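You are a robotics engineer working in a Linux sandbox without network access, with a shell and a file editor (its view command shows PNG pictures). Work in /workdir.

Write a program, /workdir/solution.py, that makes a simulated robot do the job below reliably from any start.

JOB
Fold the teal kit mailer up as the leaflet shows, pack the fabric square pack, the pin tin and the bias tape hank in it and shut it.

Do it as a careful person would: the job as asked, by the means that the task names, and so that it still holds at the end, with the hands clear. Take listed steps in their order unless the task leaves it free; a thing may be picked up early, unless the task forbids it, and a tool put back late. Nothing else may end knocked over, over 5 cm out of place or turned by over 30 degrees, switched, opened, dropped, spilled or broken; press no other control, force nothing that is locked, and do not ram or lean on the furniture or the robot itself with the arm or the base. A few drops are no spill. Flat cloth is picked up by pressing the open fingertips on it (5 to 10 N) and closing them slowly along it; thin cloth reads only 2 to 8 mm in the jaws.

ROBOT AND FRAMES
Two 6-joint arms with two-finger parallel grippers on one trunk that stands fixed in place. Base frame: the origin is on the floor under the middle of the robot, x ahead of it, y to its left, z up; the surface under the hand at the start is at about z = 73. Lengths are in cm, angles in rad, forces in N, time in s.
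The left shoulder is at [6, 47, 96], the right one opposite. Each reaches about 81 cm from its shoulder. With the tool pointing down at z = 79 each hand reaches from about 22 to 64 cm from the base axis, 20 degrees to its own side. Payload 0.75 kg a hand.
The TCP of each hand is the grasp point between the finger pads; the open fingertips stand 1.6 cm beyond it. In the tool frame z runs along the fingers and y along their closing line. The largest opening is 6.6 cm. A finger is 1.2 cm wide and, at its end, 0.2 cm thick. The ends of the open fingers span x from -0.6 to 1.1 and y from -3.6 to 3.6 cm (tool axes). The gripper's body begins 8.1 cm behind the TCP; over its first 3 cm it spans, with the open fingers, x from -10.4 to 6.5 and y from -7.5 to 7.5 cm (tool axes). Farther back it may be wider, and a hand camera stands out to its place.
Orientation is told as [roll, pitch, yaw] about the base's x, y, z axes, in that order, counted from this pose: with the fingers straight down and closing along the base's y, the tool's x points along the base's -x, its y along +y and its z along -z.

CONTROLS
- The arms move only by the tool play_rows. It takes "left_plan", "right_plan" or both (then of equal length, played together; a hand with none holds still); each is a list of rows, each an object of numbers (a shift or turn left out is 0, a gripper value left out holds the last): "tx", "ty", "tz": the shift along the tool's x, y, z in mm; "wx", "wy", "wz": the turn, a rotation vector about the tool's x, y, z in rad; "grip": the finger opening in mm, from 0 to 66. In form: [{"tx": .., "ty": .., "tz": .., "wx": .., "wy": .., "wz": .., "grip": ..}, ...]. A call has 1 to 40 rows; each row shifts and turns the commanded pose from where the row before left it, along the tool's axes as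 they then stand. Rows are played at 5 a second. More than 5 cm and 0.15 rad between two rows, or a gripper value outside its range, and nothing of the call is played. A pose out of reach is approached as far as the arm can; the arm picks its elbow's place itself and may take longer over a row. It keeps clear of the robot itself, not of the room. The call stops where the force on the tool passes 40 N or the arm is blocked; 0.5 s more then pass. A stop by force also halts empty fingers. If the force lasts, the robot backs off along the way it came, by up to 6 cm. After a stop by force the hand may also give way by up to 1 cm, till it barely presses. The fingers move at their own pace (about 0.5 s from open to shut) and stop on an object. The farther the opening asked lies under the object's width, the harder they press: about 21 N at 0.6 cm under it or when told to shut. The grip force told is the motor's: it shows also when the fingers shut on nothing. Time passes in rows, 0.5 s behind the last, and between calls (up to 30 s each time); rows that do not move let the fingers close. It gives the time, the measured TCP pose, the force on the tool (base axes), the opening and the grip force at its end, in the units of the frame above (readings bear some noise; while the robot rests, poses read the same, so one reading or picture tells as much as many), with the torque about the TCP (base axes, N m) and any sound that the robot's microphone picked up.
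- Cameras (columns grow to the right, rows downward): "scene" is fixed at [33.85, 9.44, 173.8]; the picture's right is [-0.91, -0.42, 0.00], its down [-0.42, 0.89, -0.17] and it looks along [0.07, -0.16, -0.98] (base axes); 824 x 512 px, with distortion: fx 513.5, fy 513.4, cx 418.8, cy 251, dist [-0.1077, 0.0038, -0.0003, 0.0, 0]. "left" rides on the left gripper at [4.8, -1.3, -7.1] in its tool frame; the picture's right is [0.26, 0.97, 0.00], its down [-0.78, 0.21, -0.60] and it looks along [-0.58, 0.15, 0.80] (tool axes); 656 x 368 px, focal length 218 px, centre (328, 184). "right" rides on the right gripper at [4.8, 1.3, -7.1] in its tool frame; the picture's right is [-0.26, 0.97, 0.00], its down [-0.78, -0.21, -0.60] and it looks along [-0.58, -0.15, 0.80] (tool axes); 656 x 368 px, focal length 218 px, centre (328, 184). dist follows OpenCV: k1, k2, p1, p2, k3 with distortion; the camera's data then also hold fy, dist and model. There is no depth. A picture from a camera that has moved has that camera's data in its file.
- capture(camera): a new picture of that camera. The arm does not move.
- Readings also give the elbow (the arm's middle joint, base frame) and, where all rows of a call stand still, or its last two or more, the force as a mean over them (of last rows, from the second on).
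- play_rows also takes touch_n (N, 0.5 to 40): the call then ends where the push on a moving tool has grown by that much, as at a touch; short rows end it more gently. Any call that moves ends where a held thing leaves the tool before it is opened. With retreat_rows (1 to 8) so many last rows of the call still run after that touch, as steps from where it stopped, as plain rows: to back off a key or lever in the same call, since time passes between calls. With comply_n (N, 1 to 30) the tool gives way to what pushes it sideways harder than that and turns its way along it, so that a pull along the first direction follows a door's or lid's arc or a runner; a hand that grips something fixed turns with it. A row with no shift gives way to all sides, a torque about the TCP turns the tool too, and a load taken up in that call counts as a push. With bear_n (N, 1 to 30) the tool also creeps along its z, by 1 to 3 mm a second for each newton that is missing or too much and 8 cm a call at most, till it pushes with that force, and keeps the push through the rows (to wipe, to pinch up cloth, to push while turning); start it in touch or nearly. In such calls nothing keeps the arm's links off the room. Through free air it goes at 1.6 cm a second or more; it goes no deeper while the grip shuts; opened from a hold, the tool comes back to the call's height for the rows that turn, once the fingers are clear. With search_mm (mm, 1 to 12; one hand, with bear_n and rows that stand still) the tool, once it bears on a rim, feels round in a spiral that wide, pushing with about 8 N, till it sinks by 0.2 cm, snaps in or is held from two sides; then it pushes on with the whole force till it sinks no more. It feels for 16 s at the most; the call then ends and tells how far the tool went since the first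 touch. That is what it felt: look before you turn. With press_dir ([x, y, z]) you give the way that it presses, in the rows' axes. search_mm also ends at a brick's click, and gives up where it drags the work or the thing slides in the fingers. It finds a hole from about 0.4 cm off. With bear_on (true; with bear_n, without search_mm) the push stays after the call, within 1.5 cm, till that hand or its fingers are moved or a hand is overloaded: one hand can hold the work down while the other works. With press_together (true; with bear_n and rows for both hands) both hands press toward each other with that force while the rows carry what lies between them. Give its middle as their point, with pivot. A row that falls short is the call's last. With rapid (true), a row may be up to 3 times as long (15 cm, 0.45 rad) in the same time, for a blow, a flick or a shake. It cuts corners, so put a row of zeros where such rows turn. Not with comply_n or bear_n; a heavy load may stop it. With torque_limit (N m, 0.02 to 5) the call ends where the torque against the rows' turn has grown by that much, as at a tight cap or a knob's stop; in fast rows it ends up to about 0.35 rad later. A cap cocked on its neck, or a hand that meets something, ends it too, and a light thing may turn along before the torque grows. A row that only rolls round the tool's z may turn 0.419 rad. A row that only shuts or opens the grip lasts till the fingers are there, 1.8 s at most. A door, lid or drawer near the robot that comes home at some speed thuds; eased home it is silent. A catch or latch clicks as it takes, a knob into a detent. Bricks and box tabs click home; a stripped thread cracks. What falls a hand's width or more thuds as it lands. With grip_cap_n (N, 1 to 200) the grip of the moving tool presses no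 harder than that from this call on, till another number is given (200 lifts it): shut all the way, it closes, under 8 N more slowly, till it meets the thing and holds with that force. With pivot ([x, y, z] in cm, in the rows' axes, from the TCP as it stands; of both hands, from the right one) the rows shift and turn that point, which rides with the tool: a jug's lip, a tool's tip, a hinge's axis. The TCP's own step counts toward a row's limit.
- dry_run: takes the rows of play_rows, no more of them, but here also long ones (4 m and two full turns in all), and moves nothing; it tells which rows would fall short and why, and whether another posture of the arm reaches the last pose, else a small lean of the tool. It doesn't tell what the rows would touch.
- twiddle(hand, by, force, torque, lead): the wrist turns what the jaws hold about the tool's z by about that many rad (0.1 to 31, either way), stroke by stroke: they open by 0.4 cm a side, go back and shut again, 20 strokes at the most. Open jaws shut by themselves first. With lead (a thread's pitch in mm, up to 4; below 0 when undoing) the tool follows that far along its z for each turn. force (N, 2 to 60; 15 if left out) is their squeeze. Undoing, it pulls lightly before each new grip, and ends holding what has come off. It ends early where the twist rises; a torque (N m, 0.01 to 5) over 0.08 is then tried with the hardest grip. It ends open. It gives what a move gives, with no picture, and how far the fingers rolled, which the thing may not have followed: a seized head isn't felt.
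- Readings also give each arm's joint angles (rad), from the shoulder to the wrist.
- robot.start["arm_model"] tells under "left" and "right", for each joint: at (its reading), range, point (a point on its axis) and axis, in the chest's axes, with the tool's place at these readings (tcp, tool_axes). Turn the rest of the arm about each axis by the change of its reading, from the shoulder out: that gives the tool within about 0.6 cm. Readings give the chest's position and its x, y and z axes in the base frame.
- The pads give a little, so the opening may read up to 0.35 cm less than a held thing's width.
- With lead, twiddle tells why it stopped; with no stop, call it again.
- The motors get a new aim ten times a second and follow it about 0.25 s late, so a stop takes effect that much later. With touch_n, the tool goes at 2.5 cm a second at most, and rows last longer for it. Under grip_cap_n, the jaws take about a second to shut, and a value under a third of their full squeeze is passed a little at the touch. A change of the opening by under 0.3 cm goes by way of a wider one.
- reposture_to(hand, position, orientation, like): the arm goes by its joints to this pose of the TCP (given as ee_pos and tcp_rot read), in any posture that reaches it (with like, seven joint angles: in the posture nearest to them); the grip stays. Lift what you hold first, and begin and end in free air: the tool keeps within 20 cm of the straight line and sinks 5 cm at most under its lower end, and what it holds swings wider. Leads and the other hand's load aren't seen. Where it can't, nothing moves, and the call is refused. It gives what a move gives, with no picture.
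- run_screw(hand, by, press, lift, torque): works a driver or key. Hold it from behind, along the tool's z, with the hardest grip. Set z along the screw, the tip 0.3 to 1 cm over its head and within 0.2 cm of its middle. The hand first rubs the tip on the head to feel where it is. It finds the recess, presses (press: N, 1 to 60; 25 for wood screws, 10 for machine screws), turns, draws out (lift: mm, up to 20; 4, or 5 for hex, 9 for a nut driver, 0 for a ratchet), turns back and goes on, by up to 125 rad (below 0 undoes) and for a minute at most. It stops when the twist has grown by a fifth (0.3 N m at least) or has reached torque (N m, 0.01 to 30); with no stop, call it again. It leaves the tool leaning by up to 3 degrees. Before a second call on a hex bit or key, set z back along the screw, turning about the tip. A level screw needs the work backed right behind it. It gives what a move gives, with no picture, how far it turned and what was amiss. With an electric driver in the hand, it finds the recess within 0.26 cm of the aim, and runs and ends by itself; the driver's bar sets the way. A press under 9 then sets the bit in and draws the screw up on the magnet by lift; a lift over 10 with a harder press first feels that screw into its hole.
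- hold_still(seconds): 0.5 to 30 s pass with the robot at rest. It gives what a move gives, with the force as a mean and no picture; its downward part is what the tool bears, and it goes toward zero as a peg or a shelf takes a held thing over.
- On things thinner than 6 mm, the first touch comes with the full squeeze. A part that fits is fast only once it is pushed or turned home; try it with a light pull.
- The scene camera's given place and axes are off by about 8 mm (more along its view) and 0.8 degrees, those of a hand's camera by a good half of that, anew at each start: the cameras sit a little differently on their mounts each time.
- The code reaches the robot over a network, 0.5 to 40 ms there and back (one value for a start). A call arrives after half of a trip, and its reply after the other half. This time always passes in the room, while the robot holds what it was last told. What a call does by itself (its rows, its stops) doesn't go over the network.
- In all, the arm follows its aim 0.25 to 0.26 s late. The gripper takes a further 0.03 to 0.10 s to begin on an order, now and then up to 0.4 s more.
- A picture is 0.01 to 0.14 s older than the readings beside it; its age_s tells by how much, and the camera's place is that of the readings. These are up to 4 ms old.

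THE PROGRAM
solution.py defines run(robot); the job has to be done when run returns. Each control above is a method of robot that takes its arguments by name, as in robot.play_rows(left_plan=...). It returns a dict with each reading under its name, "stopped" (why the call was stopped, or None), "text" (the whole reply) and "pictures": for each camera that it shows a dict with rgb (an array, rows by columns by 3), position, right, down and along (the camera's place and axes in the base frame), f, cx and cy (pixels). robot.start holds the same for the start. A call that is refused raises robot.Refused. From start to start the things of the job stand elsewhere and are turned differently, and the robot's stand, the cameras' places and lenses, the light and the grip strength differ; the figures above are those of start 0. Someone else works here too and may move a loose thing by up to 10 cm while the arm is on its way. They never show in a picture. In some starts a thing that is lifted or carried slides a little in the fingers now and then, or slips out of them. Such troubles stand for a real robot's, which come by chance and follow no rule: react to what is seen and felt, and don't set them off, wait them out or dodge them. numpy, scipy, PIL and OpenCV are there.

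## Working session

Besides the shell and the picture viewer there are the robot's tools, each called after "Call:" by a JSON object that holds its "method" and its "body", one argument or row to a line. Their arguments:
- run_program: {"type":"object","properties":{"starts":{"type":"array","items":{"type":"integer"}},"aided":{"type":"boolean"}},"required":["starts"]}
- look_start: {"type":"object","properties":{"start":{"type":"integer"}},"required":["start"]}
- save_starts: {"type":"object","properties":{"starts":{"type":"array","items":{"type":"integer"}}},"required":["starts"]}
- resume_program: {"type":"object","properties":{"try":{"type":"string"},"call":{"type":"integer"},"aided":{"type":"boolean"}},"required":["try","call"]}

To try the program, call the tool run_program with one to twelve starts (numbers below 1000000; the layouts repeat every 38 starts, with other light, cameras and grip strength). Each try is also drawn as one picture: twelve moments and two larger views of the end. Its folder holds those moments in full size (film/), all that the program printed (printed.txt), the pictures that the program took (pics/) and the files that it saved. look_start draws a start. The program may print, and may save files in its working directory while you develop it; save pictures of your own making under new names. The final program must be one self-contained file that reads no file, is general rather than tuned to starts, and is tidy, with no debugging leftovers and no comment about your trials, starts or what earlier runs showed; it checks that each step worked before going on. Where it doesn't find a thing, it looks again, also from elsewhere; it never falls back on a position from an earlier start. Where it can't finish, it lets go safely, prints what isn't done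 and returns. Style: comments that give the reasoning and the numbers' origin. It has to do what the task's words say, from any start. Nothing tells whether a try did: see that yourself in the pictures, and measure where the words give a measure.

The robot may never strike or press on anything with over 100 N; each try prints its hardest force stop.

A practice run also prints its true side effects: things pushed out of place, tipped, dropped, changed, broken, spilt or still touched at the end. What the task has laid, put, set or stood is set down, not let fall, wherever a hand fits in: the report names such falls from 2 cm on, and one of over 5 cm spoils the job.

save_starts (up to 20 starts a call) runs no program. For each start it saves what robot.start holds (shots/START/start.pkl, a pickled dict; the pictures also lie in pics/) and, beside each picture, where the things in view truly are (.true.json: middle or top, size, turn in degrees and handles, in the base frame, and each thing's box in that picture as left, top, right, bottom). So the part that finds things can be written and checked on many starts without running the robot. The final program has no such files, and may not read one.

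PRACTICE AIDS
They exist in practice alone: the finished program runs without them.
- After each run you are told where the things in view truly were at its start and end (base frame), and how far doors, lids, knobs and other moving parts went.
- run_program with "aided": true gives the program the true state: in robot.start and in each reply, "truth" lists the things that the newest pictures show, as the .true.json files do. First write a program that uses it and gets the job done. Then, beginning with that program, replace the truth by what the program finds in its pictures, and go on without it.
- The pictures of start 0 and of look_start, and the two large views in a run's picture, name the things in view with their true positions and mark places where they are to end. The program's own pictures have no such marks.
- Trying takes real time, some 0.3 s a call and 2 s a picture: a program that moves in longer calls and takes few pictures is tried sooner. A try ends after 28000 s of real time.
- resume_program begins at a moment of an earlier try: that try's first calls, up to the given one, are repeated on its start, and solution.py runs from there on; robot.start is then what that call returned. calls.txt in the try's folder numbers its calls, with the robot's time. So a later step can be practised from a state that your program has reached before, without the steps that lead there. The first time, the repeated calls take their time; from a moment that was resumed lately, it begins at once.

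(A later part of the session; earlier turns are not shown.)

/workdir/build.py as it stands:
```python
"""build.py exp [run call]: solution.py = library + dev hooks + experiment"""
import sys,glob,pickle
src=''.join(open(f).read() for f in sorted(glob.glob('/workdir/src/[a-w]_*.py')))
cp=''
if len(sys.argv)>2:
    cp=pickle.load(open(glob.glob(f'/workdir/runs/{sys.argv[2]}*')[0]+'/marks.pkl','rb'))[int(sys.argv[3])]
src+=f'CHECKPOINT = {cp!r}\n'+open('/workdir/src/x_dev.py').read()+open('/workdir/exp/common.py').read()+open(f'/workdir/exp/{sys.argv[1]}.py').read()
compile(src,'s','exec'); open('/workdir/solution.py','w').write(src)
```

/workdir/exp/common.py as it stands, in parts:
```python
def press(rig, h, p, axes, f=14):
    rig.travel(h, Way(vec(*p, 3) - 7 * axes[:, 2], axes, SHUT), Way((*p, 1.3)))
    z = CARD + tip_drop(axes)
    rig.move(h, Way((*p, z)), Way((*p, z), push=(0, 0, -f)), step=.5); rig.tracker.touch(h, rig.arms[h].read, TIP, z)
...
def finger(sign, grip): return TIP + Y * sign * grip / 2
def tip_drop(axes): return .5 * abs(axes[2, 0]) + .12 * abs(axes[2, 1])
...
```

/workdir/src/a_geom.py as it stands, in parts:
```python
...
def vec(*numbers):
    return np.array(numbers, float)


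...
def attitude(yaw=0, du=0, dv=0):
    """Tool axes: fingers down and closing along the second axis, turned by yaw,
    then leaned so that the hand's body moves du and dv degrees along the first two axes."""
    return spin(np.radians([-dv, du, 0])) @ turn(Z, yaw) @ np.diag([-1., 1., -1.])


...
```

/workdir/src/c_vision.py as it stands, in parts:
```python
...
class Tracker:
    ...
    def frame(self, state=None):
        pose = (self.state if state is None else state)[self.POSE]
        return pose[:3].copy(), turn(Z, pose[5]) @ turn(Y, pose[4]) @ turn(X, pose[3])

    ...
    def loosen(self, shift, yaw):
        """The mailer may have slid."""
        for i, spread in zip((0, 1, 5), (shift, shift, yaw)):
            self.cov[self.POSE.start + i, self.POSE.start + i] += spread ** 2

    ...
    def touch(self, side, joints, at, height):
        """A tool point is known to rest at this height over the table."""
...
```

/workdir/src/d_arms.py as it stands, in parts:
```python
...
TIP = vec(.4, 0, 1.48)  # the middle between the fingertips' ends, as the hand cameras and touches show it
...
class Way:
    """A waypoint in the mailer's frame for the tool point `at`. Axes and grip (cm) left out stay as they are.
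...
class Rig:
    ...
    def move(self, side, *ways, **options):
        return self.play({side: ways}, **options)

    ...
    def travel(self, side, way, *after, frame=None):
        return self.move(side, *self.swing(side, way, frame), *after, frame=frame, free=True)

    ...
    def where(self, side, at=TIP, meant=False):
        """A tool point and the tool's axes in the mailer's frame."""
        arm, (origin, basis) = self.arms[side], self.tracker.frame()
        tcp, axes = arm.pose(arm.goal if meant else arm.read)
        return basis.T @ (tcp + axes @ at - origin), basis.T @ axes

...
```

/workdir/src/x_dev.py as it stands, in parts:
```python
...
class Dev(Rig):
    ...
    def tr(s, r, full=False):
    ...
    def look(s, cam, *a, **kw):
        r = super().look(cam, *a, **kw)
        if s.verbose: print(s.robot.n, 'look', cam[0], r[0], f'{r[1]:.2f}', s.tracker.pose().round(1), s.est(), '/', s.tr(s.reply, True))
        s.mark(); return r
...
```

Call:
{"method": "resume_program", "body": {
  "try": "033_start12",
  "call": 20,
  "aided": true
}}

```text
start 12: the program ran to its end; ended at 101 s after 50 calls; force stops 0; side effects: kit box is still touched; picture: runs/035_start12/film.png
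truly, at the start (base frame, cm): teal kit mailer middle [38.2, -12.3, 73.1], turned -102.0 degrees; fabric square pack middle [55.6, 26.0, 74.2], turned 121.0 degrees; teal kit mailer inside top [38.6, -12.4, 73.3], turned -102.0 degrees; pin tin middle [48.5, 22.8, 74.2], turned 112.0 degrees; bias tape hank middle [42.2, 18.7, 74.2], turned 120.0 degrees; teal kit mailer front wall middle [29.6, -10.5, 73.1], turned to 0.0 degrees (shut 90.0, open 0.0); notions tray middle [49.0, 22.6, 73.6], turned 117.0 degrees; teal kit mailer left front ear middle [32.1, 0.7, 73.1], turned to -0.0 degrees (shut 90.0, open 0.0); teal kit mailer left outer wall middle [40.8, -0.1, 73.1], turned to -0.0 degrees (shut 90.0, open 0.0); teal kit mailer right front ear middle [27.3, -21.7, 73.1], turned to -0.0 degrees (shut 90.0, open 0.0); teal kit mailer left inner wall middle [42.3, 6.6, 73.1], turned to 0.0 degrees (shut 90.0, open 0.0); teal kit mailer back wall middle [46.8, -14.2, 73.1], turned to -0.0 degrees (shut 90.0, open 0.0); teal kit mailer right outer wall middle [35.5, -24.6, 73.1], turned to -0.0 degrees (shut 90.0, open 0.0); teal kit mailer left wall top middle [41.6, 3.3, 73.1], turned to 0.0 degrees (shut 90.0, open 0.0); teal kit mailer left back ear middle [49.1, -2.9, 73.1], turned to 0.0 degrees (shut 90.0, open 0.0); teal kit mailer right wall top middle [34.8, -28.0, 73.1], turned to 0.0 degrees (shut 90.0, open 0.0)
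truly, at the end (base frame, cm): teal kit mailer middle [38.6, -12.1, 73.1], turned -102.0 degrees; fabric square pack middle [55.6, 26.0, 74.2], turned 121.0 degrees; teal kit mailer inside top [38.9, -12.2, 73.3], turned -102.0 degrees; pin tin middle [48.5, 22.8, 74.2], turned 112.0 degrees; bias tape hank middle [42.2, 18.7, 74.2], turned 120.0 degrees; teal kit mailer back wall middle [47.2, -13.9, 73.2], turned to 0.0 degrees (shut 90.0, open 0.0); teal kit mailer front wall middle [30.0, -10.2, 73.2], turned to 0.6 degrees (shut 90.0, open 0.0); teal kit mailer left back ear middle [49.4, -2.6, 73.2], turned to 0.2 degrees (shut 90.0, open 0.0); teal kit mailer left outer wall middle [41.2, 0.2, 73.2], turned to 0.3 degrees (shut 90.0, open 0.0); teal kit mailer left front ear middle [32.5, 1.0, 73.2], turned to 0.1 degrees (shut 90.0, open 0.0); teal kit mailer left wall top middle [41.9, 3.6, 73.2], turned to -0.1 degrees (shut 90.0, open 0.0); teal kit mailer lid middle [55.6, -15.7, 73.2], turned to -0.0 degrees (shut 90.0, open 0.0); teal kit mailer left lid wing middle [57.8, -5.4, 73.2], turned to 0.0 degrees (shut 90.0, open 0.0); teal kit mailer right back ear middle [44.6, -25.1, 73.2], turned to 0.6 degrees (shut 90.0, open 0.0); teal kit mailer right front ear middle [27.7, -21.5, 73.2], turned to 0.6 degrees (shut 90.0, open 0.0); teal kit mailer left inner wall middle [42.6, 6.9, 73.2], turned to -0.1 degrees (shut 90.0, open 0.0)
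truly, parts that move: teal kit mailer front wall turns from 90 (shut) to 0 (open) degrees: 0 at the start, 0 to 2.9 on the way, 0.6 at the end; teal kit mailer left front ear turns from 90 (shut) to 0 (open) degrees: -0 at the start, -0 to 0.1 on the way, 0.1 at the end; teal kit mailer left outer wall turns from 90 (shut) to 0 (open) degrees: -0 at the start, -0 to 0.7 on the way, 0.3 at the end; teal kit mailer right front ear turns from 90 (shut) to 0 (open) degrees: -0 at the start, -0 to 0.6 on the way, 0.6 at the end; teal kit mailer left inner wall turns from 90 (shut) to 0 (open) degrees: 0 at the start, -0.1 to 0 on the way, -0.1 at the end; teal kit mailer back wall turns from 90 (shut) to 0 (open) degrees: -0 at the start, -0 to 0.1 on the way, 0 at the end; teal kit mailer right outer wall turns from 90 (shut) to 0 (open) degrees: -0 at the start, -0 to 2.3 on the way, 0.7 at the end; teal kit mailer left wall top turns from 90 (shut) to 0 (open) degrees: 0 at the start, -0.1 to 0 on the way, -0.1 at the end
right back ear -1.0 4.6 True (-0.39 0.08 F-7 0.0) (0.23 0.27 F-1 0.2) (0.77 0.61 F-1 0.6) (0.95 1.20 F2 0.6)
right back ear -1.0 4.6 False (-0.01 0.09 F0 0.6) (0.27 0.15 F-3 0.3) (0.34 0.53 F-0 4.3) (0.56 1.10 F-0 -0.0)
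right outer wall -1.0 4.6 True (-0.33 0.11 F-5 0.4) (0.20 0.14 F-5 0.6) (0.22 0.40 F-6 1.5) (0.24 0.78 F-4 2.3)
front wall -1.0 4.6 True (-0.18 0.03 F-3 0.2) (0.12 0.11 F-3 0.4) (0.83 0.45 F1 0.4) (0.96 0.96 F-0 0.4)
front wall -1.0 4.0 False (-0.43 0.07 F-3 0.4) (0.14 0.20 F-5 0.6) (1.47 0.56 F1 0.5) (1.55 1.25 F1 0.5)
front wall -1.0 4.0 False (-0.37 0.01 F-1 0.5) (0.12 -0.04 F-2 0.2) (0.10 0.27 F-2 2.9) (0.85 0.86 F2 0.6)
```

```bash
cd /workdir; cat > exp/e8.py <<'E'
def trial(rig, name, edge, n, R, g, down, step):
    h = 'right'; n = vec(*n, 0); k = -np.sign(n @ R[:, 1]); at = finger(k, 6.6); W = lambda q, **k: Way(q, at=at, **k); p = vec(*edge, tip_drop(R)); o = []
    def st():
        d = rig.where(h, at)[0] - p; T = [t for t in rig.reply['truth'] if t['name'].endswith(name)]; F = rig.tracker.frame()[1].T @ vec(*rig.reply['right_ft_force'])
        o.append(f"({d @ n:.2f} {d[2]:.2f} F{F @ n:.0f},{F[2]:.0f} {T[0]['now'] if T else '?'})")
    rig.travel(h, W(p + 3 * Z, axes=R, grip=6.6), W(p + 2 * Z)); rig.tracker.loosen(.5, 2); rig.look(h); s = p - .2 * n; rig.move(h, W(s + .8 * Z), free=True)
    rig.move(h, W(s), W(s, push=-down * Z), step=.3); rig.tracker.touch(h, rig.arms[h].read, at, p[2]); st()
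    q = rig.where(h, TIP)[0]; at = finger(k, g)
    rig.move(h, Way(q - (3.3 - g / 2) * abs(R[2, 1]) * Z, grip=g, push=-down * Z)); st()
    q = rig.where(h, at, True)[0]
    rig.move(h, W(q + 1.5 * Z + .2 * n), step=step); st()
    print(np.round(np.degrees(np.arcsin(R[2, 1]))), g, down, step, *o, rig.tr(rig.reply))
    rig.move(h, W(s + 2.5 * Z + n * .8, grip=6.6), W(s + 4 * Z + n))
def experiment(rig):
    rig.verbose = False; rig.strict = False
    for R, g, down, step in ((attitude(-90, -10, 0), 4, 5, .2), (attitude(-90, -10, 0), 4, 5, .75), (attitude(-90, -10, 0), 3, 8, .3), (attitude(-90, -14, 0), 3.6, 5, .3),
        (attitude(-70, -10, 10), 3.6, 5, .3), (attitude(-110, -10, -10), 3.6, 5, .3), (attitude(-90, -14, 0), 3.6, 5, 1.5)):
        if g == 4 and step == .2 or R[2, 0] > .05: press(rig, 'left', (3.5, 5), attitude(0, -5, 47), 20)
        trial(rig, 'front wall', (-11.85, 5), (1, 0), R, g, down, step)
E
python build.py e8 033 20
```

```text
(no output)
```

Call:
{"method": "resume_program", "body": {
  "try": "033_start12",
  "call": 20,
  "aided": true
}}

```text
start 12: the program ran to its end; ended at 117 s after 53 calls; force stops 0; side effects: kit box is still touched; picture: runs/036_start12/film.png
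truly, at the start (base frame, cm): teal kit mailer middle [38.2, -12.3, 73.1], turned -102.0 degrees; fabric square pack middle [55.6, 26.0, 74.2], turned 121.0 degrees; teal kit mailer inside top [38.6, -12.4, 73.3], turned -102.0 degrees; pin tin middle [48.5, 22.8, 74.2], turned 112.0 degrees; bias tape hank middle [42.2, 18.7, 74.2], turned 120.0 degrees; teal kit mailer front wall middle [29.6, -10.5, 73.1], turned to 0.0 degrees (shut 90.0, open 0.0); notions tray middle [49.0, 22.6, 73.6], turned 117.0 degrees; teal kit mailer left front ear middle [32.1, 0.7, 73.1], turned to -0.0 degrees (shut 90.0, open 0.0); teal kit mailer left outer wall middle [40.8, -0.1, 73.1], turned to -0.0 degrees (shut 90.0, open 0.0); teal kit mailer right front ear middle [27.3, -21.7, 73.1], turned to -0.0 degrees (shut 90.0, open 0.0); teal kit mailer left inner wall middle [42.3, 6.6, 73.1], turned to 0.0 degrees (shut 90.0, open 0.0); teal kit mailer back wall middle [46.8, -14.2, 73.1], turned to -0.0 degrees (shut 90.0, open 0.0); teal kit mailer right outer wall middle [35.5, -24.6, 73.1], turned to -0.0 degrees (shut 90.0, open 0.0); teal kit mailer left wall top middle [41.6, 3.3, 73.1], turned to 0.0 degrees (shut 90.0, open 0.0); teal kit mailer left back ear middle [49.1, -2.9, 73.1], turned to 0.0 degrees (shut 90.0, open 0.0); teal kit mailer right wall top middle [34.8, -28.0, 73.1], turned to 0.0 degrees (shut 90.0, open 0.0)
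truly, at the end (base frame, cm): teal kit mailer middle [38.2, -12.2, 73.1], turned -102.0 degrees; fabric square pack middle [55.6, 26.0, 74.2], turned 121.0 degrees; teal kit mailer inside top [38.6, -12.3, 73.3], turned -102.0 degrees; pin tin middle [48.5, 22.8, 74.2], turned 112.0 degrees; bias tape hank middle [42.2, 18.7, 74.2], turned 120.0 degrees; teal kit mailer left back ear middle [49.1, -2.9, 73.2], turned to 0.0 degrees (shut 90.0, open 0.0); teal kit mailer left outer wall middle [40.9, 0.0, 73.2], turned to 0.1 degrees (shut 90.0, open 0.0); teal kit mailer back wall middle [46.8, -14.1, 73.2], turned to 0.1 degrees (shut 90.0, open 0.0); teal kit mailer front wall middle [29.7, -10.4, 73.2], turned to -0.0 degrees (shut 90.0, open 0.0); teal kit mailer left front ear middle [32.2, 0.8, 73.1], turned to 0.0 degrees (shut 90.0, open 0.0); teal kit mailer left wall top middle [41.6, 3.4, 73.2], turned to -0.0 degrees (shut 90.0, open 0.0); teal kit mailer left inner wall middle [42.4, 6.7, 73.2], turned to -0.0 degrees (shut 90.0, open 0.0); teal kit mailer left lid wing middle [57.5, -5.7, 73.2], turned to 0.0 degrees (shut 90.0, open 0.0); teal kit mailer lid middle [55.3, -16.0, 73.2], turned to 0.0 degrees (shut 90.0, open 0.0); teal kit mailer right front ear middle [27.3, -21.6, 73.2], turned to 0.0 degrees (shut 90.0, open 0.0); teal kit mailer right back ear middle [44.2, -25.3, 73.2], turned to 0.0 degrees (shut 90.0, open 0.0)
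truly, parts that move: teal kit mailer front wall turns from 90 (shut) to 0 (open) degrees: 0 at the start, 0 to 0.4 on the way, -0 at the end; teal kit mailer left front ear turns from 90 (shut) to 0 (open) degrees: -0 at the start, -0 to -0 on the way, 0 at the end; teal kit mailer left outer wall turns from 90 (shut) to 0 (open) degrees: -0 at the start, -0 to 0.1 on the way, 0.1 at the end; teal kit mailer right front ear turns from 90 (shut) to 0 (open) degrees: -0 at the start, -0 to -0 on the way, 0 at the end; teal kit mailer left inner wall turns from 90 (shut) to 0 (open) degrees: 0 at the start, 0 to 0 on the way, -0 at the end; teal kit mailer back wall turns from 90 (shut) to 0 (open) degrees: -0 at the start, -0 to 0.1 on the way, 0.1 at the end; teal kit mailer right outer wall turns from 90 (shut) to 0 (open) degrees: -0 at the start, -0 to -0 on the way, 0 at the end; teal kit mailer left wall top turns from 90 (shut) to 0 (open) degrees: 0 at the start, 0 to 0 on the way, -0 at the end
10.0 4 5 0.2 (-0.32 0.05 F0,12 -0.0) (0.07 -0.03 F-5,12 0.0) (1.56 1.87 F2,-6 0.4) |38.2 -12.3 0.0 y-12 t0| 
10.0 4 5 0.75 (-0.43 0.00 F-2,13 0.4) (0.10 -0.02 F-1,1 0.2) (1.14 1.46 F0,-6 0.3) 
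10.0 3 8 0.3 (-0.54 0.01 F1,16 0.3) (-0.28 0.02 F-4,12 0.3) (1.29 1.37 F0,-6 -0.0) 
44 r -11.7,4.9,3.5 e 0.0,-0.0,-0.0 F 1,2,3 g6.53 right hand out of reach, approached as far as the arm can: row 1 (row 1: joint 6 at its end (1 is at the shoulder); short by 0.5 cm and 0.017 rad) 
47 r -12.1,4.9,0.8 e 0.0,-0.0,0.0 F -0,-6,3 g6.53 right hand out of reach, approached as far as the arm can: row 1 (row 1: joint 6 at its end (1 is at the shoulder); short by 0.4 cm and 0.035 rad) 
14.0 3.6 5 0.3 (-0.28 0.76 F-0,3 -0.0) (1.00 0.66 F0,2 -0.0) (1.45 2.95 F0,-5 -0.0) 
6.0 3.6 5 0.3 (-0.31 -0.04 F3,11 -0.0) (-0.24 -0.01 F-3,17 -0.0) (1.56 1.42 F-0,-5 -0.0) 
60 r -12.3,4.3,3.4 e -0.0,0.0,-0.0 F 1,13,-5 g6.61 right hand out of reach, approached as far as the arm can: row 22 (row 22: the arm would meet the robot's body; short by 0.4 cm and 0.087 rad) 
62 r -11.9,5.2,3.3 e -0.0,0.0,-0.0 F -2,-11,4 g6.61 right hand out of reach, approached as far as the arm can: row 1 (row 1: the arm would meet the robot's body; short by 1.0 cm and 0.017 rad) 
63 r -11.8,5.6,3.2 e -0.0,-0.0,-0.0 F -1,-7,4 g6.61 right hand out of reach, approached as far as the arm can: row 6 (row 6: the arm would meet the robot's body; short by 0.3 cm and 0.0 rad) 
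64 r -14.6,7.5,2.7 e -0.0,-0.0,0.0 F 0,3,2 g3.60 right hand out of reach, approached as far as the arm can: row 1 (row 1: the arm would meet the robot's body; short by 0.3 cm and 0.0 rad) 
6.0 3.6 5 0.3 (0.01 3.10 F-1,4 0.0) (-1.25 2.85 F0,2 0.0) (-1.12 5.10 F0,-6 0.0) 
69 r -12.0,5.0,1.8 e 0.0,0.0,-0.0 F -2,-10,3 g6.59 right hand out of reach, approached as far as the arm can: row 1 (row 1: joint 6 at its end (1 is at the shoulder); short by 0.8 cm and 0.035 rad) 
14.0 3.6 5 1.5 (-0.37 0.11 F0,3 0.0) (0.07 0.16 F-6,3 0.0) (1.72 2.28 F0,-5 -0.0)
```

```bash
cd /workdir; ls; ls src exp an tmp | head -100; wc -l src/*.py exp/*.py an/*.py
```

```text
an
build.py
dev
exp
pics
runs
shots
solution.py
src
start0
tmp
an:
cal.pkl
cal.py
carve.py
fr.py
fr2.py
fr3.py
half.json
kin.py
lay.py
lib.py
occ.npy
stiff.py
stiff2.py
t1.py
tips.py
tips2.py
top.py
tw.py
twin.py
vis.py

exp:
common.py
e2.py
e3.py
e4.py
e5.py
e6.py
e7.py
e8.py

src:
a_geom.py
b_model.py
c_vision.py
d_arms.py
w_tmp.py
x_dev.py

tmp:
a.png
b.png
last.sh
ls.py
m0.png
m18.png
m27.png
m36.png
m9.png
mont.py
mosaic.png
rect.py
top.py
top0.png
top1.png
zoom.py
  110 src/a_geom.py
  101 src/b_model.py
  254 src/c_vision.py
  162 src/d_arms.py
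   15 src/w_tmp.py
   64 src/x_dev.py
   20 exp/common.py
   19 exp/e2.py
   13 exp/e3.py
    7 exp/e4.py
   22 exp/e5.py
   17 exp/e6.py
   30 exp/e7.py
   19 exp/e8.py
   37 an/cal.py
   17 an/carve.py
   24 an/fr.py
   25 an/fr2.py
   34 an/fr3.py
   49 an/kin.py
   26 an/lay.py
    4 an/lib.py
   35 an/stiff.py
   29 an/stiff2.py
   36 an/t1.py
   23 an/tips.py
   22 an/tips2.py
   12 an/top.py
    6 an/tw.py
  129 an/twin.py
   73 an/vis.py
 1434 total
```

```bash
cd /workdir; cat src/a_geom.py src/b_model.py
```

```text
import cv2
import numpy as np
from scipy.ndimage import map_coordinates
from scipy.spatial.transform import Rotation

# ---------------------------------------------------------------- geometry

X, Y, Z = np.eye(3)
SIDES = {'left': 1, 'right': -1}


def vec(*numbers):
    return np.array(numbers, float)


def unit(v):
    return v / np.linalg.norm(v)


def sind(degrees):
    return np.sin(np.radians(degrees))


def cosd(degrees):
    return np.cos(np.radians(degrees))


def spin(rotvec):
    """Rotation matrix of a rotation vector (rad)."""
    return cv2.Rodrigues(np.array(rotvec, float))[0]


def turn(axis, degrees):
    return spin(np.radians(degrees) * axis)


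def rotvec_of(matrix):
    return Rotation.from_matrix(matrix).as_rotvec()


def attitude(yaw=0, du=0, dv=0):
    """Tool axes: fingers down and closing along the second axis, turned by yaw,
    then leaned so that the hand's body moves du and dv degrees along the first two axes."""
    return spin(np.radians([-dv, du, 0])) @ turn(Z, yaw) @ np.diag([-1., 1., -1.])


# ---------------------------------------------------------------- arm kinematics

# Link sizes as robot.start['arm_model'] gives them (cm). The model's third joint is a dummy.
UPPER_ARM, FOREARM, HAND = vec(5.955, 0, 30), 30., 20.
# The usable ranges. Near the straight elbow (0.196) and wrist (0) small moves need wild joint turns,
# and the shoulder keeps 0.05 in reserve for pressing.
JOINT_LOW = vec(-3., -1.8, .55, -3., .2, -3.)
JOINT_HIGH = vec(3., 1.17, 3.05, 3., 2.15, 3.)
LINK_TO_TOOL = np.array([[0, 0, 1.], [0, 1, 0], [-1, 0, 0]])


def shoulder(side):
    return vec(6, 47 * SIDES[side], 96)


def read_joints(side, reading):
    """The six joint angles, signed so that both arms share one model."""
    q = np.array(reading[side + '_joint angles'])[[0, 1, 3, 4, 5, 6]]
    return q * [-1, 1, 1, -1, 1, -1] if side == 'left' else q


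def forward(side, q):
    """TCP, tool axes, and a point on and the direction of each joint's axis."""
    base = spin(q[0] * Z)
    upper = base @ spin(q[1] * Y)
    fore = upper @ spin((q[2] - np.pi / 2) * Y)
    rolled = fore @ spin(q[3] * X)
    hand = rolled @ spin(q[4] * Y)
    top = shoulder(side)
    elbow = top + upper @ UPPER_ARM
    wrist = elbow + FOREARM * fore[:, 0]
    points = np.array([top, top, elbow, wrist, wrist, wrist])
    axes = np.array([Z, base[:, 1], base[:, 1], fore[:, 0], rolled[:, 1], hand[:, 0]])
    return wrist + HAND * hand[:, 0], hand @ spin(q[5] * X) @ LINK_TO_TOOL, points, axes


def inverse(side, tcp, axes, near=None):
    """Joint angles for a tool pose; of the wrist's two solutions the one closer to near."""
    wrist = tcp - HAND * axes[:, 2] - shoulder(side)
    upper = np.linalg.norm(UPPER_ARM)
    span = min(np.linalg.norm(wrist), upper + FOREARM - 1e-3)
    azimuth = np.arctan2(wrist[1], wrist[0])
    slope = np.arctan2(wrist[2], np.hypot(*wrist[:2]))
    upper_slope = slope + np.arccos((upper ** 2 + span ** 2 - FOREARM ** 2) / (2 * upper * span))
    fore_slope = slope - np.arccos((FOREARM ** 2 + span ** 2 - upper ** 2) / (2 * FOREARM * span))
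    fore = spin(azimuth * Z) @ spin(-fore_slope * Y)
    along = fore.T @ axes[:, 2]
    pitch, roll = np.arccos(np.clip(along[0], -1, 1)), np.arctan2(along[1], -along[2])
    across = (fore @ spin(roll * X) @ spin(pitch * Y)).T @ axes[:, 1]
    lift = np.arctan2(UPPER_ARM[2], UPPER_ARM[0]) - upper_slope
    q = vec(azimuth, lift, np.pi / 2 - fore_slope - lift, roll, pitch, np.arctan2(across[2], across[1]))
    if near is None:
        return q
    flipped = q * [1, 1, 1, 1, -1, 1] + [0, 0, 0, np.pi, 0, np.pi]
    return min((near + (k - near + np.pi) % (2 * np.pi) - np.pi for k in (q, flipped)),
               key=lambda k: np.abs(k - near).sum())


def joint_margin(side, tcp, axes):
    """How far (rad) the tightest joint is from its limit at this pose; below 0 is out of reach."""
    q = inverse(side, tcp, axes)
    return min((q - JOINT_LOW).min(), (JOINT_HIGH - q).min())


# ---------------------------------------------------------------- the mailer's shape

# Mailer frame: origin on the table under the middle of the base, u toward the lid, v to the left.
# The outlines (cm) were measured on the flat blank. The creases lie in the card's middle plane.
TABLE_Z, CARD = 73., .3


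class Panel:
    def __init__(self, name, parent, hinge, outward, outline):
        self.name, self.parent = name, parent
        self.hinge, self.outward = vec(*hinge, CARD / 2), vec(*outward, 0)
        self.axis = np.cross(self.outward, Z)  # a positive angle folds the panel up
        corners = np.array([(u, v, CARD / 2) for u, v in outline])
        if np.cross(corners[1] - corners[0], corners[2] - corners[1])[2] < 0:
            corners = corners[::-1]
        self.corners = corners
        self.edges = np.roll(corners, -1, 0) - corners
        self.normals = np.array([unit(np.cross(edge, Z)) for edge in self.edges])

    def on_crease(self, *points):
        return self.parent and all(abs((p - self.hinge) @ self.outward) < .01 for p in points)


def make_panels():
    def both(half):
        return half + [(u, -v) for u, v in reversed(half)]

    panels = [Panel('base', None, (0, 0), (1, 0), both([(-5.65, 9.3), (5.65, 9.3)])),
              Panel('front', 'base', (-5.65, 0), (-1, 0), both([(-11.85, 9), (-5.65, 9)])),
              Panel('back', 'base', (5.65, 0), (1, 0), both([(5.65, 9), (12, 9)])),
              Panel('lid', 'back', (12, 0), (1, 0), both([(12, 8.2), (23.05, 8.2)])),
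              Panel('tuck', 'lid', (23.05, 0), (1, 0),
                    both([(23.05, 7.75), (26.55, 7.75), (27.65, 7.45), (28.45, 6.65), (28.75, 5.55)]))]
    for side, s in SIDES.items():
        for name, parent, crease, outline in (
                ('front ear', 'front', 9, [(-11.65, 9), (-11.52, 11.65), (-10.17, 14.13),
                                           (-6.35, 14.13), (-6, 13.8), (-6, 9)]),
                ('back ear', 'back', 9, [(11.75, 9), (11.6, 11.7), (10.2, 14.13),
                                         (6.35, 14.13), (6, 13.8), (6, 9)]),
                ('outer', 'base', 9.3, [(-5.77, 9.3), (-5.77, 15.65), (5.77, 15.65), (5.77, 9.3)]),
                ('top', side + ' outer', 15.65, [(-5.35, 15.65), (-5.33, 16.4), (5.33, 16.4), (5.35, 15.65)]),
                ('inner', side + ' top', 16.4, [(-5.33, 16.4), (-5.02, 22.37), (5.02, 22.37), (5.33, 16.4)]),
                ('wing', 'lid', 8.2, [(12.25, 8.2), (12.7, 9.6), (13.4, 10.7), (14.4, 11.7), (15.6, 12.65),
                                      (17, 13.57), (20.5, 13.57), (22.38, 8.2)])):
            panels.append(Panel(f'{side} {name}', parent, (0, s * crease), (0, s), [(u, s * v) for u, v in outline]))
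    return panels


PANELS = make_panels()
INDEX = {panel.name: i for i, panel in enumerate(PANELS)}


def lineage(i):
    """The panel's number and those of all panels between it and the base."""
    return [i] + lineage(INDEX[PANELS[i].parent]) if i else []


CARRIED_BY = np.array([[j in lineage(i) for j in range(len(PANELS))] for i in range(len(PANELS))])


def edge_samples(step=.4):
    """Points on all cut edges and creases: panel, place, outward normal, and whether it is a cut."""
    samples = []
    for i, panel in enumerate(PANELS):
        children = [p for p in PANELS if p.parent == panel.name]
        for start, edge, normal in zip(panel.corners, panel.edges, panel.normals):
            if any(child.on_crease(start, start + edge) for child in children):
                continue
            count = max(1, int(np.linalg.norm(edge) / step))
            for point in start + np.outer((np.arange(count) + .5) / count, edge):
                in_notch = point[0] < -11 and abs(point[1]) < 1.3
                on_tab = abs(point[1]) > 22.3 and 1.8 < abs(point[0]) < 4.1
                if panel.on_crease(start, start + edge):
                    samples += [(i, point, normal, False), (i, point, -normal, False)]
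                elif not in_notch and not on_tab:
                    samples.append((i, point, normal, True))
    return [np.array(column) for column in zip(*samples)]


def place_panels(origin, axes, angles):
    """Rotation and shift that take each panel from the flat blank to its place."""
    rotations, shifts = [axes], [origin]
    for panel, angle in zip(PANELS[1:], angles[1:]):
        parent = INDEX[panel.parent]
        rotation = rotations[parent] @ turn(panel.axis, angle)
        rotations.append(rotation)
        shifts.append(shifts[parent] + (rotations[parent] - rotation) @ panel.hinge)
    return np.array(rotations), np.array(shifts)


def cast_rays(placed, eye, points, grow=0.):
    """For each panel and point: where the ray from the eye meets the panel (1 = at the point), or inf."""
    hits = []
    for panel, rotation, shift in zip(PANELS, *placed):
        start, ways = (eye - shift) @ rotation, (points - eye) @ rotation
        t = (CARD / 2 - start[2]) / (ways[:, 2] + 1e-12)
        beyond = (start + t[:, None] * ways) @ panel.normals.T - (panel.corners * panel.normals).sum(1)
        hits.append(np.where((t > 0) & (beyond.max(1) < grow), t, np.inf))
    return np.array(hits)
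```

```bash
cd /workdir; cat src/d_arms.py src/w_tmp.py src/x_dev.py exp/common.py
```

```text
# ---------------------------------------------------------------- moving

TIP = vec(.4, 0, 1.48)  # the middle between the fingertips' ends, as the hand cameras and touches show it
OPEN, SHUT = 6.6, 0.

# The soft joints, fitted to readings of free moves: how far each sags (rad) under a unit of the
# arm's own weight, its friction's dead band (rad), and how far it gives (rad per N cm).
SAG = vec(0, 8.4, 5.7, 28.6, 15.9, 25.7) / 1000
DEAD_BAND, DEAD_BAND_PER_SAG = vec(4.5, 0, 8.1, 3, 3.2, 7) / 1000, vec(0, .66, .15, 0, 0, 0)
GIVE = vec(5.5, 4.6, 4.6, 18, 15, 40) / 1e5


class Unfinished(Exception):
    """A step has failed for good."""


class Way:
    """A waypoint in the mailer's frame for the tool point `at`. Axes and grip (cm) left out stay as they are.
    push is a force (N) that the point is to exert there."""

    def __init__(self, point, axes=None, grip=None, at=TIP, push=(0, 0, 0)):
        self.point, self.axes, self.grip, self.at, self.push = vec(*point), axes, grip, at, vec(*push)


class Arm:
    """Turns true tool poses into rows, making up for reading errors, sag and friction."""

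    def __init__(self, side, reading, tracker):
        self.side, self.tracker = side, tracker
        self.read = self.goal = read_joints(side, reading)  # where the joints are, and are meant to be
        self.lag, self.push, self.grip = np.zeros(6), np.zeros(3), OPEN
        self.aim = self.goal - self.sag(self.goal)          # what the controller is believed to be told

    def pose(self, joints=None):
        """True TCP and tool axes at these readings (by default the ones meant)."""
        return forward(self.side, (self.goal if joints is None else joints) + self.tracker.offsets(self.side))[:2]

    def sag(self, joints):
        _, tool, points, axes = forward(self.side, joints)
        levers = (np.outer([1.81, 1.81, 0, 0, 0, 0], points[2] - points[1])
                  + np.outer([1.28, 1.28, 1.28, 0, 0, 0], points[3] - points[2]) + tool @ vec(-1.5, 0, 10))
        return SAG * (axes * np.cross(levers, -Z)).sum(1) / 30

    def expand(self, ways, frame, step):
        """Even steps through the waypoints: TCP, axes, grip and push, in the base frame."""
        origin, basis = frame
        (tcp, axes), push, grip, steps = self.pose(), self.push, self.grip, []
        for way in ways:
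            start, end = tcp + axes @ way.at, origin + basis @ way.point
            twist = np.zeros(3) if way.axes is None else rotvec_of(axes.T @ basis @ way.axes)
            grip = grip if way.grip is None else way.grip
            count = int(np.ceil(max(.5, np.linalg.norm(end - start) / step - .05, np.linalg.norm(twist) / .115,
                                    np.linalg.norm(basis @ way.push - push) / 4)))
            for share in np.arange(1, count + 1) / count:
                now = axes @ spin(share * twist)
                steps.append((start + share * (end - start) - now @ way.at, now, grip,
                              push + share * (basis @ way.push - push)))
            tcp, axes, _, push = steps[-1]
        return steps

    def row(self, tcp, axes, grip, push):
        offsets = self.tracker.offsets(self.side)
        goal = inverse(self.side, tcp, axes, self.goal + offsets) - offsets
        sag = self.sag(goal)
        band = DEAD_BAND + DEAD_BAND_PER_SAG * np.abs(sag)
        # A joint trails by its dead band. At a reversal the command crosses that band six times as fast as
        # the joint is to move, so it neither dwells there nor jumps back and forth.
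        _, _, points, joint_axes = forward(self.side, goal)
        levers = GIVE[:, None] * np.cross(joint_axes, tcp + axes @ TIP - points)
        lag = np.clip(self.lag - 6 * (goal - self.goal + levers @ (push - self.push)), -band, band)
        give = levers @ push
        aim = goal - sag - lag + give
        (old, old_axes), (new, new_axes) = forward(self.side, self.aim)[:2], forward(self.side, aim)[:2]
        shift, twist = old_axes.T @ (new - old) * 10, rotvec_of(old_axes.T @ new_axes)
        excess = max(np.linalg.norm(shift) / 49, np.linalg.norm(twist) / .148)
        if excess > 1:  # over the limits of a row: the next one makes up for the rest
            shift, twist = shift / excess, twist / excess
            aim = inverse(self.side, old + old_axes @ shift / 10, old_axes @ spin(twist), aim)
        self.goal, self.aim, self.lag, self.push, self.grip = goal, aim, lag, push, grip
        return dict(zip(('tx', 'ty', 'tz', 'wx', 'wy', 'wz', 'grip'), map(float, (*shift, *twist, grip * 10))))

    def relax(self):
        """Mean to be just where the arm is, pushing nowhere, with every joint in the middle of its dead band."""
        self.goal, self.lag, self.push = self.read, np.zeros(6), np.zeros(3)

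    def error(self, at=TIP):
        """Where the tool point is, less where it is meant to be."""
        (tcp, axes), (goal, goal_axes) = self.pose(self.read), self.pose()
        return tcp + axes @ at - goal - goal_axes @ at


class Rig:
    """Both arms and the cameras. Waypoints are in the mailer's frame as last seen."""

    def __init__(self, robot):
        self.robot, self.reply, self.tracker = robot, robot.start, Tracker()
        self.arms = {side: Arm(side, robot.start, self.tracker) for side in SIDES}

    def take(self, reply):
        self.reply = reply
        for side, arm in self.arms.items():
            arm.read = read_joints(side, reply)
        return reply

    def play(self, paths, step=3., free=False, frame=None, **options):
        """Move the hands along their waypoints together. Returns whether they got through.
        free says that they end in free air, where any miss is an error of the believed aim."""
        frame = frame or self.tracker.frame()
        steps = {side: self.arms[side].expand(ways, frame, step) for side, ways in paths.items()}
        count = max(map(len, steps.values()))
        for first in range(0, count, 40):
            plans = {side + '_plan': [self.arms[side].row(*todo[min(k, len(todo) - 1)])
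                                      for k in range(first, min(count, first + 40))] for side, todo in steps.items()}
            reply = self.take(self.robot.play_rows(**plans, **options))
            short = [side for side in paths if reply['stopped'] or f'{side} hand out of reach' in reply['text']]
            for arm in (self.arms[side] for side in short):  # the controller starts anew from where it is
                arm.goal = arm.aim = arm.read
                arm.push = np.zeros(3)
            if short:
                return False
        if free:
            for arm in (self.arms[side] for side in paths):
                far = np.linalg.norm(arm.error()) > .6
                arm.aim = arm.aim + (1 if far else .6) * (arm.read - arm.goal)
        return True

    def move(self, side, *ways, **options):
        return self.play({side: ways}, **options)

    def swing(self, side, way, frame=None):
        """Waypoints straight to way that turn the wrist's joints evenly, clear of their limits and of a flip."""
        arm, (origin, basis) = self.arms[side], frame or self.tracker.frame()
        tcp, axes = arm.pose()
        start, goal_axes = basis.T @ (tcp + axes @ way.at - origin), basis @ way.axes
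        first = inverse(side, tcp, axes)
        last = inverse(side, origin + basis @ way.point - goal_axes @ way.at, goal_axes)
        count = int(np.ceil(max(.1, np.abs(last - first)[3:].max()) / .45))
        return [Way(start + share * (way.point - start), basis.T @ forward(side, first + share * (last - first))[1],
                    way.grip, way.at) for share in np.arange(1, count + 1) / count]

    def travel(self, side, way, *after, frame=None):
        return self.move(side, *self.swing(side, way, frame), *after, frame=frame, free=True)

    def relax(self, side, grip=None):
        """Take the load off the hand where it is; then set its fingers."""
        self.arms[side].relax()
        here = self.where(side)[0]
        return self.move(side, Way(here), Way(here), Way(here, grip=grip))

    def where(self, side, at=TIP, meant=False):
        """A tool point and the tool's axes in the mailer's frame."""
        arm, (origin, basis) = self.arms[side], self.tracker.frame()
        tcp, axes = arm.pose(arm.goal if meant else arm.read)
        return basis.T @ (tcp + axes @ at - origin), basis.T @ axes

    def view(self, camera):
        return View(camera, {**self.reply, **self.robot.capture(camera=camera)})

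    def look(self, camera):
        return self.tracker.update(self.view(camera))



BASE = (np.zeros(3), np.eye(3))
def calibrate(rig):
    T = rig.tracker
    v = View('scene', rig.robot.start); T.search_pose(v, np.arange(-45, 46, 3)); T.update(v)
    for h in ('right', 'left'): T.update(View(h, rig.robot.start))
    park = {h: Way((30, 40 * s if s < 0 else 30, 96), attitude(), OPEN) for h, s in SIDES.items()}
    rig.play({h: [w] for h, w in park.items()}, frame=BASE, free=True); rig.look('scene')
    c = T.frame()[0]
    for h, s in (('right', -1), ('left', 1)):
        for p, a in (((2, 12, 11), (0, 0, 35)), ((6, 10, 7), (70, 0, 10)), ((4, 14, 6), (-80, -10, 35)), ((3, 14, 6), (0, 15, 0))):
            R = attitude(a[0] * s, a[1], a[2] * s); q = c + vec(*p) * [1, s, 1]
            while joint_margin(h, q - R @ TIP, R) < .1 and np.linalg.norm((q - shoulder(h))[:2]) > 45: q = q + unit((shoulder(h) - q) * [1, 1, 0])
            rig.travel(h, Way(q, R), frame=BASE); rig.look(h)
        rig.travel(h, park[h], frame=BASE)
# ================= development only
import pickle, base64, zlib
np.set_printoptions(precision=2, suppress=True, linewidth=200)
def abbr(n): return ''.join(w[0] for w in n.split()).upper()
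class Counter:
    def __init__(s, robot): s.r = robot; s.n = 0; s.start = robot.start; s.Refused = robot.Refused; s.log = []
    def __getattr__(s, k):
        def f(**kw):
            s.n += 1; r = getattr(s.r, k)(**kw); return r
        return f
class Dev(Rig):
    verbose = strict = True
    def __init__(s, robot):
        super().__init__(Counter(robot)); s.last_tr = {}; s.views = []; s.saved = {}
        if CHECKPOINT:
            s.robot.n, s.tracker.state, s.tracker.cov, arms, extra = pickle.loads(zlib.decompress(base64.b64decode(CHECKPOINT)))
            for h in SIDES: s.arms[h].__dict__.update(arms[h])
            s.__dict__.update(extra)
    def take(s, r):
        return super().take(r)
    def mark(s, name=''):
        if name: print('==', name, 'call', s.robot.n)
        extra = {k: v for k, v in s.__dict__.items() if k not in ('robot', 'reply', 'tracker', 'arms', 'last_tr', 'views', 'saved', 'verbose')}
        s.saved[s.robot.n] = base64.b64encode(zlib.compress(pickle.dumps((s.robot.n, s.tracker.state, s.tracker.cov, {h: {k: v for k, v in a.__dict__.items() if k != 'tracker'} for h, a in s.arms.items()}, extra)))).decode()
    def dump(s):
        pickle.dump(s.saved, open('marks.pkl', 'wb')); pickle.dump(s.views, open('views.pkl', 'wb'))
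    def tr(s, r, full=False):
        o = ''
        for t in r.get('truth') or []:
            n = t['name'].replace('teal kit mailer', '').strip()
            if 'now' in t:
                n = abbr(n.replace('lid wing', 'wing').replace('outer wall', 'outer').replace('inner wall', 'inner').replace('wall top', 'top').replace(' wall', ''))
                if abs(t['now'] - s.last_tr.get(n, 0)) > 1.5 or (full and abs(t['now']) > 1.5): o += f"{n}={t['now']:.0f} "; s.last_tr[n] = t['now']
            elif n == '':
                b = vec(*t['centre'], (t['yaw'] + 270) % 360 - 180, t['tilt'])
                if full or np.abs((b - s.last_tr.get('box', 0)) * [1, 1, 1, .15, .15]).max() > .16: o += f"|{b[0]:.1f} {b[1]:.1f} {b[2] - 73.1:.1f} y{b[3]:.0f} t{b[4]:.0f}| "; s.last_tr['box'] = b
        return o
    def play(s, paths, *a, **kw):
        ok = super().play(paths, *a, **kw); r = s.reply; B = s.tracker.frame()[1]
        notes = [l[:150] for l in r['text'].split('\n') if not any(k in l for k in ('ee_pos', 'tcp_rot', 'ft_force', 'moment', 'grip_w', 'finger_f', 'joint angles', 'joints allow', 'elbow:', 'chest', 'mean force', 'stops so far')) and not l.startswith('t: ')]
        if s.verbose or notes or not ok:
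            for h, w in paths.items():
                at = w[-1].at; f = lambda v, n=1: ','.join(f'{k:.{n}f}' for k in v)
                print(s.robot.n, h[0], f(s.where(h, at)[0]), 'e', f(B.T @ s.arms[h].error(at)), 'F', f(B.T @ vec(*r[h + '_ft_force']), 0), f"g{r[h + '_grip_width']:.2f}", *notes, s.tr(r)); notes = []
        s.mark()
        if not ok and s.strict: raise Unfinished('short')
        return ok
    def view(s, cam):
        s.reply = {**s.reply, **s.robot.capture(camera=cam)}; v = View(cam, s.reply); s.views.append((s.robot.n, cam, {k: x for k, x in v.data.items() if k != 'rgb'}, {k: x for k, x in s.reply.items() if k != 'pictures'}, s.tracker.state.copy(), s.tracker.cov.astype(np.float32))); return v
    def est(s): return ' '.join(f"{abbr(p.name)}={s.tracker.angle(p.name):.0f}" + (f"~{s.tracker.doubt(p.name):.0f}" if s.tracker.doubt(p.name) > 3 else '') for p in PANELS[1:] if abs(s.tracker.angle(p.name)) > 1.5)
    def look(s, cam, *a, **kw):
        r = super().look(cam, *a, **kw)
        if s.verbose: print(s.robot.n, 'look', cam[0], r[0], f'{r[1]:.2f}', s.tracker.pose().round(1), s.est(), '/', s.tr(s.reply, True))
        s.mark(); return r
    def cheat(s):
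        """hinge angles from the truth"""
        for p in PANELS[1:]:
            n = abbr(p.name)
            if n in s.last_tr and abs(s.last_tr[n] - s.tracker.angle(p.name)) > 2: s.tracker.expect(p.name, s.last_tr[n], 2)
def run(robot):
    rig = Dev(robot)
    try: experiment(rig)
    except Unfinished as e: print('UNFINISHED', e)
    finally: rig.dump()
def press(rig, h, p, axes, f=14):
    rig.travel(h, Way(vec(*p, 3) - 7 * axes[:, 2], axes, SHUT), Way((*p, 1.3)))
    z = CARD + tip_drop(axes)
    rig.move(h, Way((*p, z)), Way((*p, z), push=(0, 0, -f)), step=.5); rig.tracker.touch(h, rig.arms[h].read, TIP, z)
def spot(rig, name, flat, **angles):
    """place and axes of a point of a panel, with some creases changed"""
    T = rig.tracker; A = T.state[T.CREASES:].copy()
    for n, x in angles.items(): A[INDEX[n.replace('_', ' ')]] = x
    Rs, ts = place_panels(np.zeros(3), np.eye(3), A); return Rs[INDEX[name]] @ vec(*flat) + ts[INDEX[name]], Rs[INDEX[name]]
def finger(sign, grip): return TIP + Y * sign * grip / 2
def tip_drop(axes): return .5 * abs(axes[2, 0]) + .12 * abs(axes[2, 1])
def catch_edge(rig, h, edge, inward, axes, high=8):
    p = vec(*edge, tip_drop(axes)); n = vec(*inward, 0); k = -np.sign(n @ axes[:, 1]); at = finger(k, OPEN); W = lambda q, **k: Way(q, at=at, **k)
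    s = p - .4 * n
    rig.travel(h, W(s + high * Z, axes=axes, grip=OPEN), W(s + 2 * Z))
    rig.tracker.loosen(.3, 1); rig.look(h); rig.move(h, W(s + .8 * Z), free=True)
    rig.move(h, W(s - .15 * Z), step=.3); rig.tracker.touch(h, rig.arms[h].read, at, p[2])
    rig.relax(h, OPEN - 2); at = finger(k, OPEN - 2)
    q = rig.where(h, at)[0]; rig.arms[h].goal = rig.arms[h].read; print('caught', q - p)
    return q, at
```

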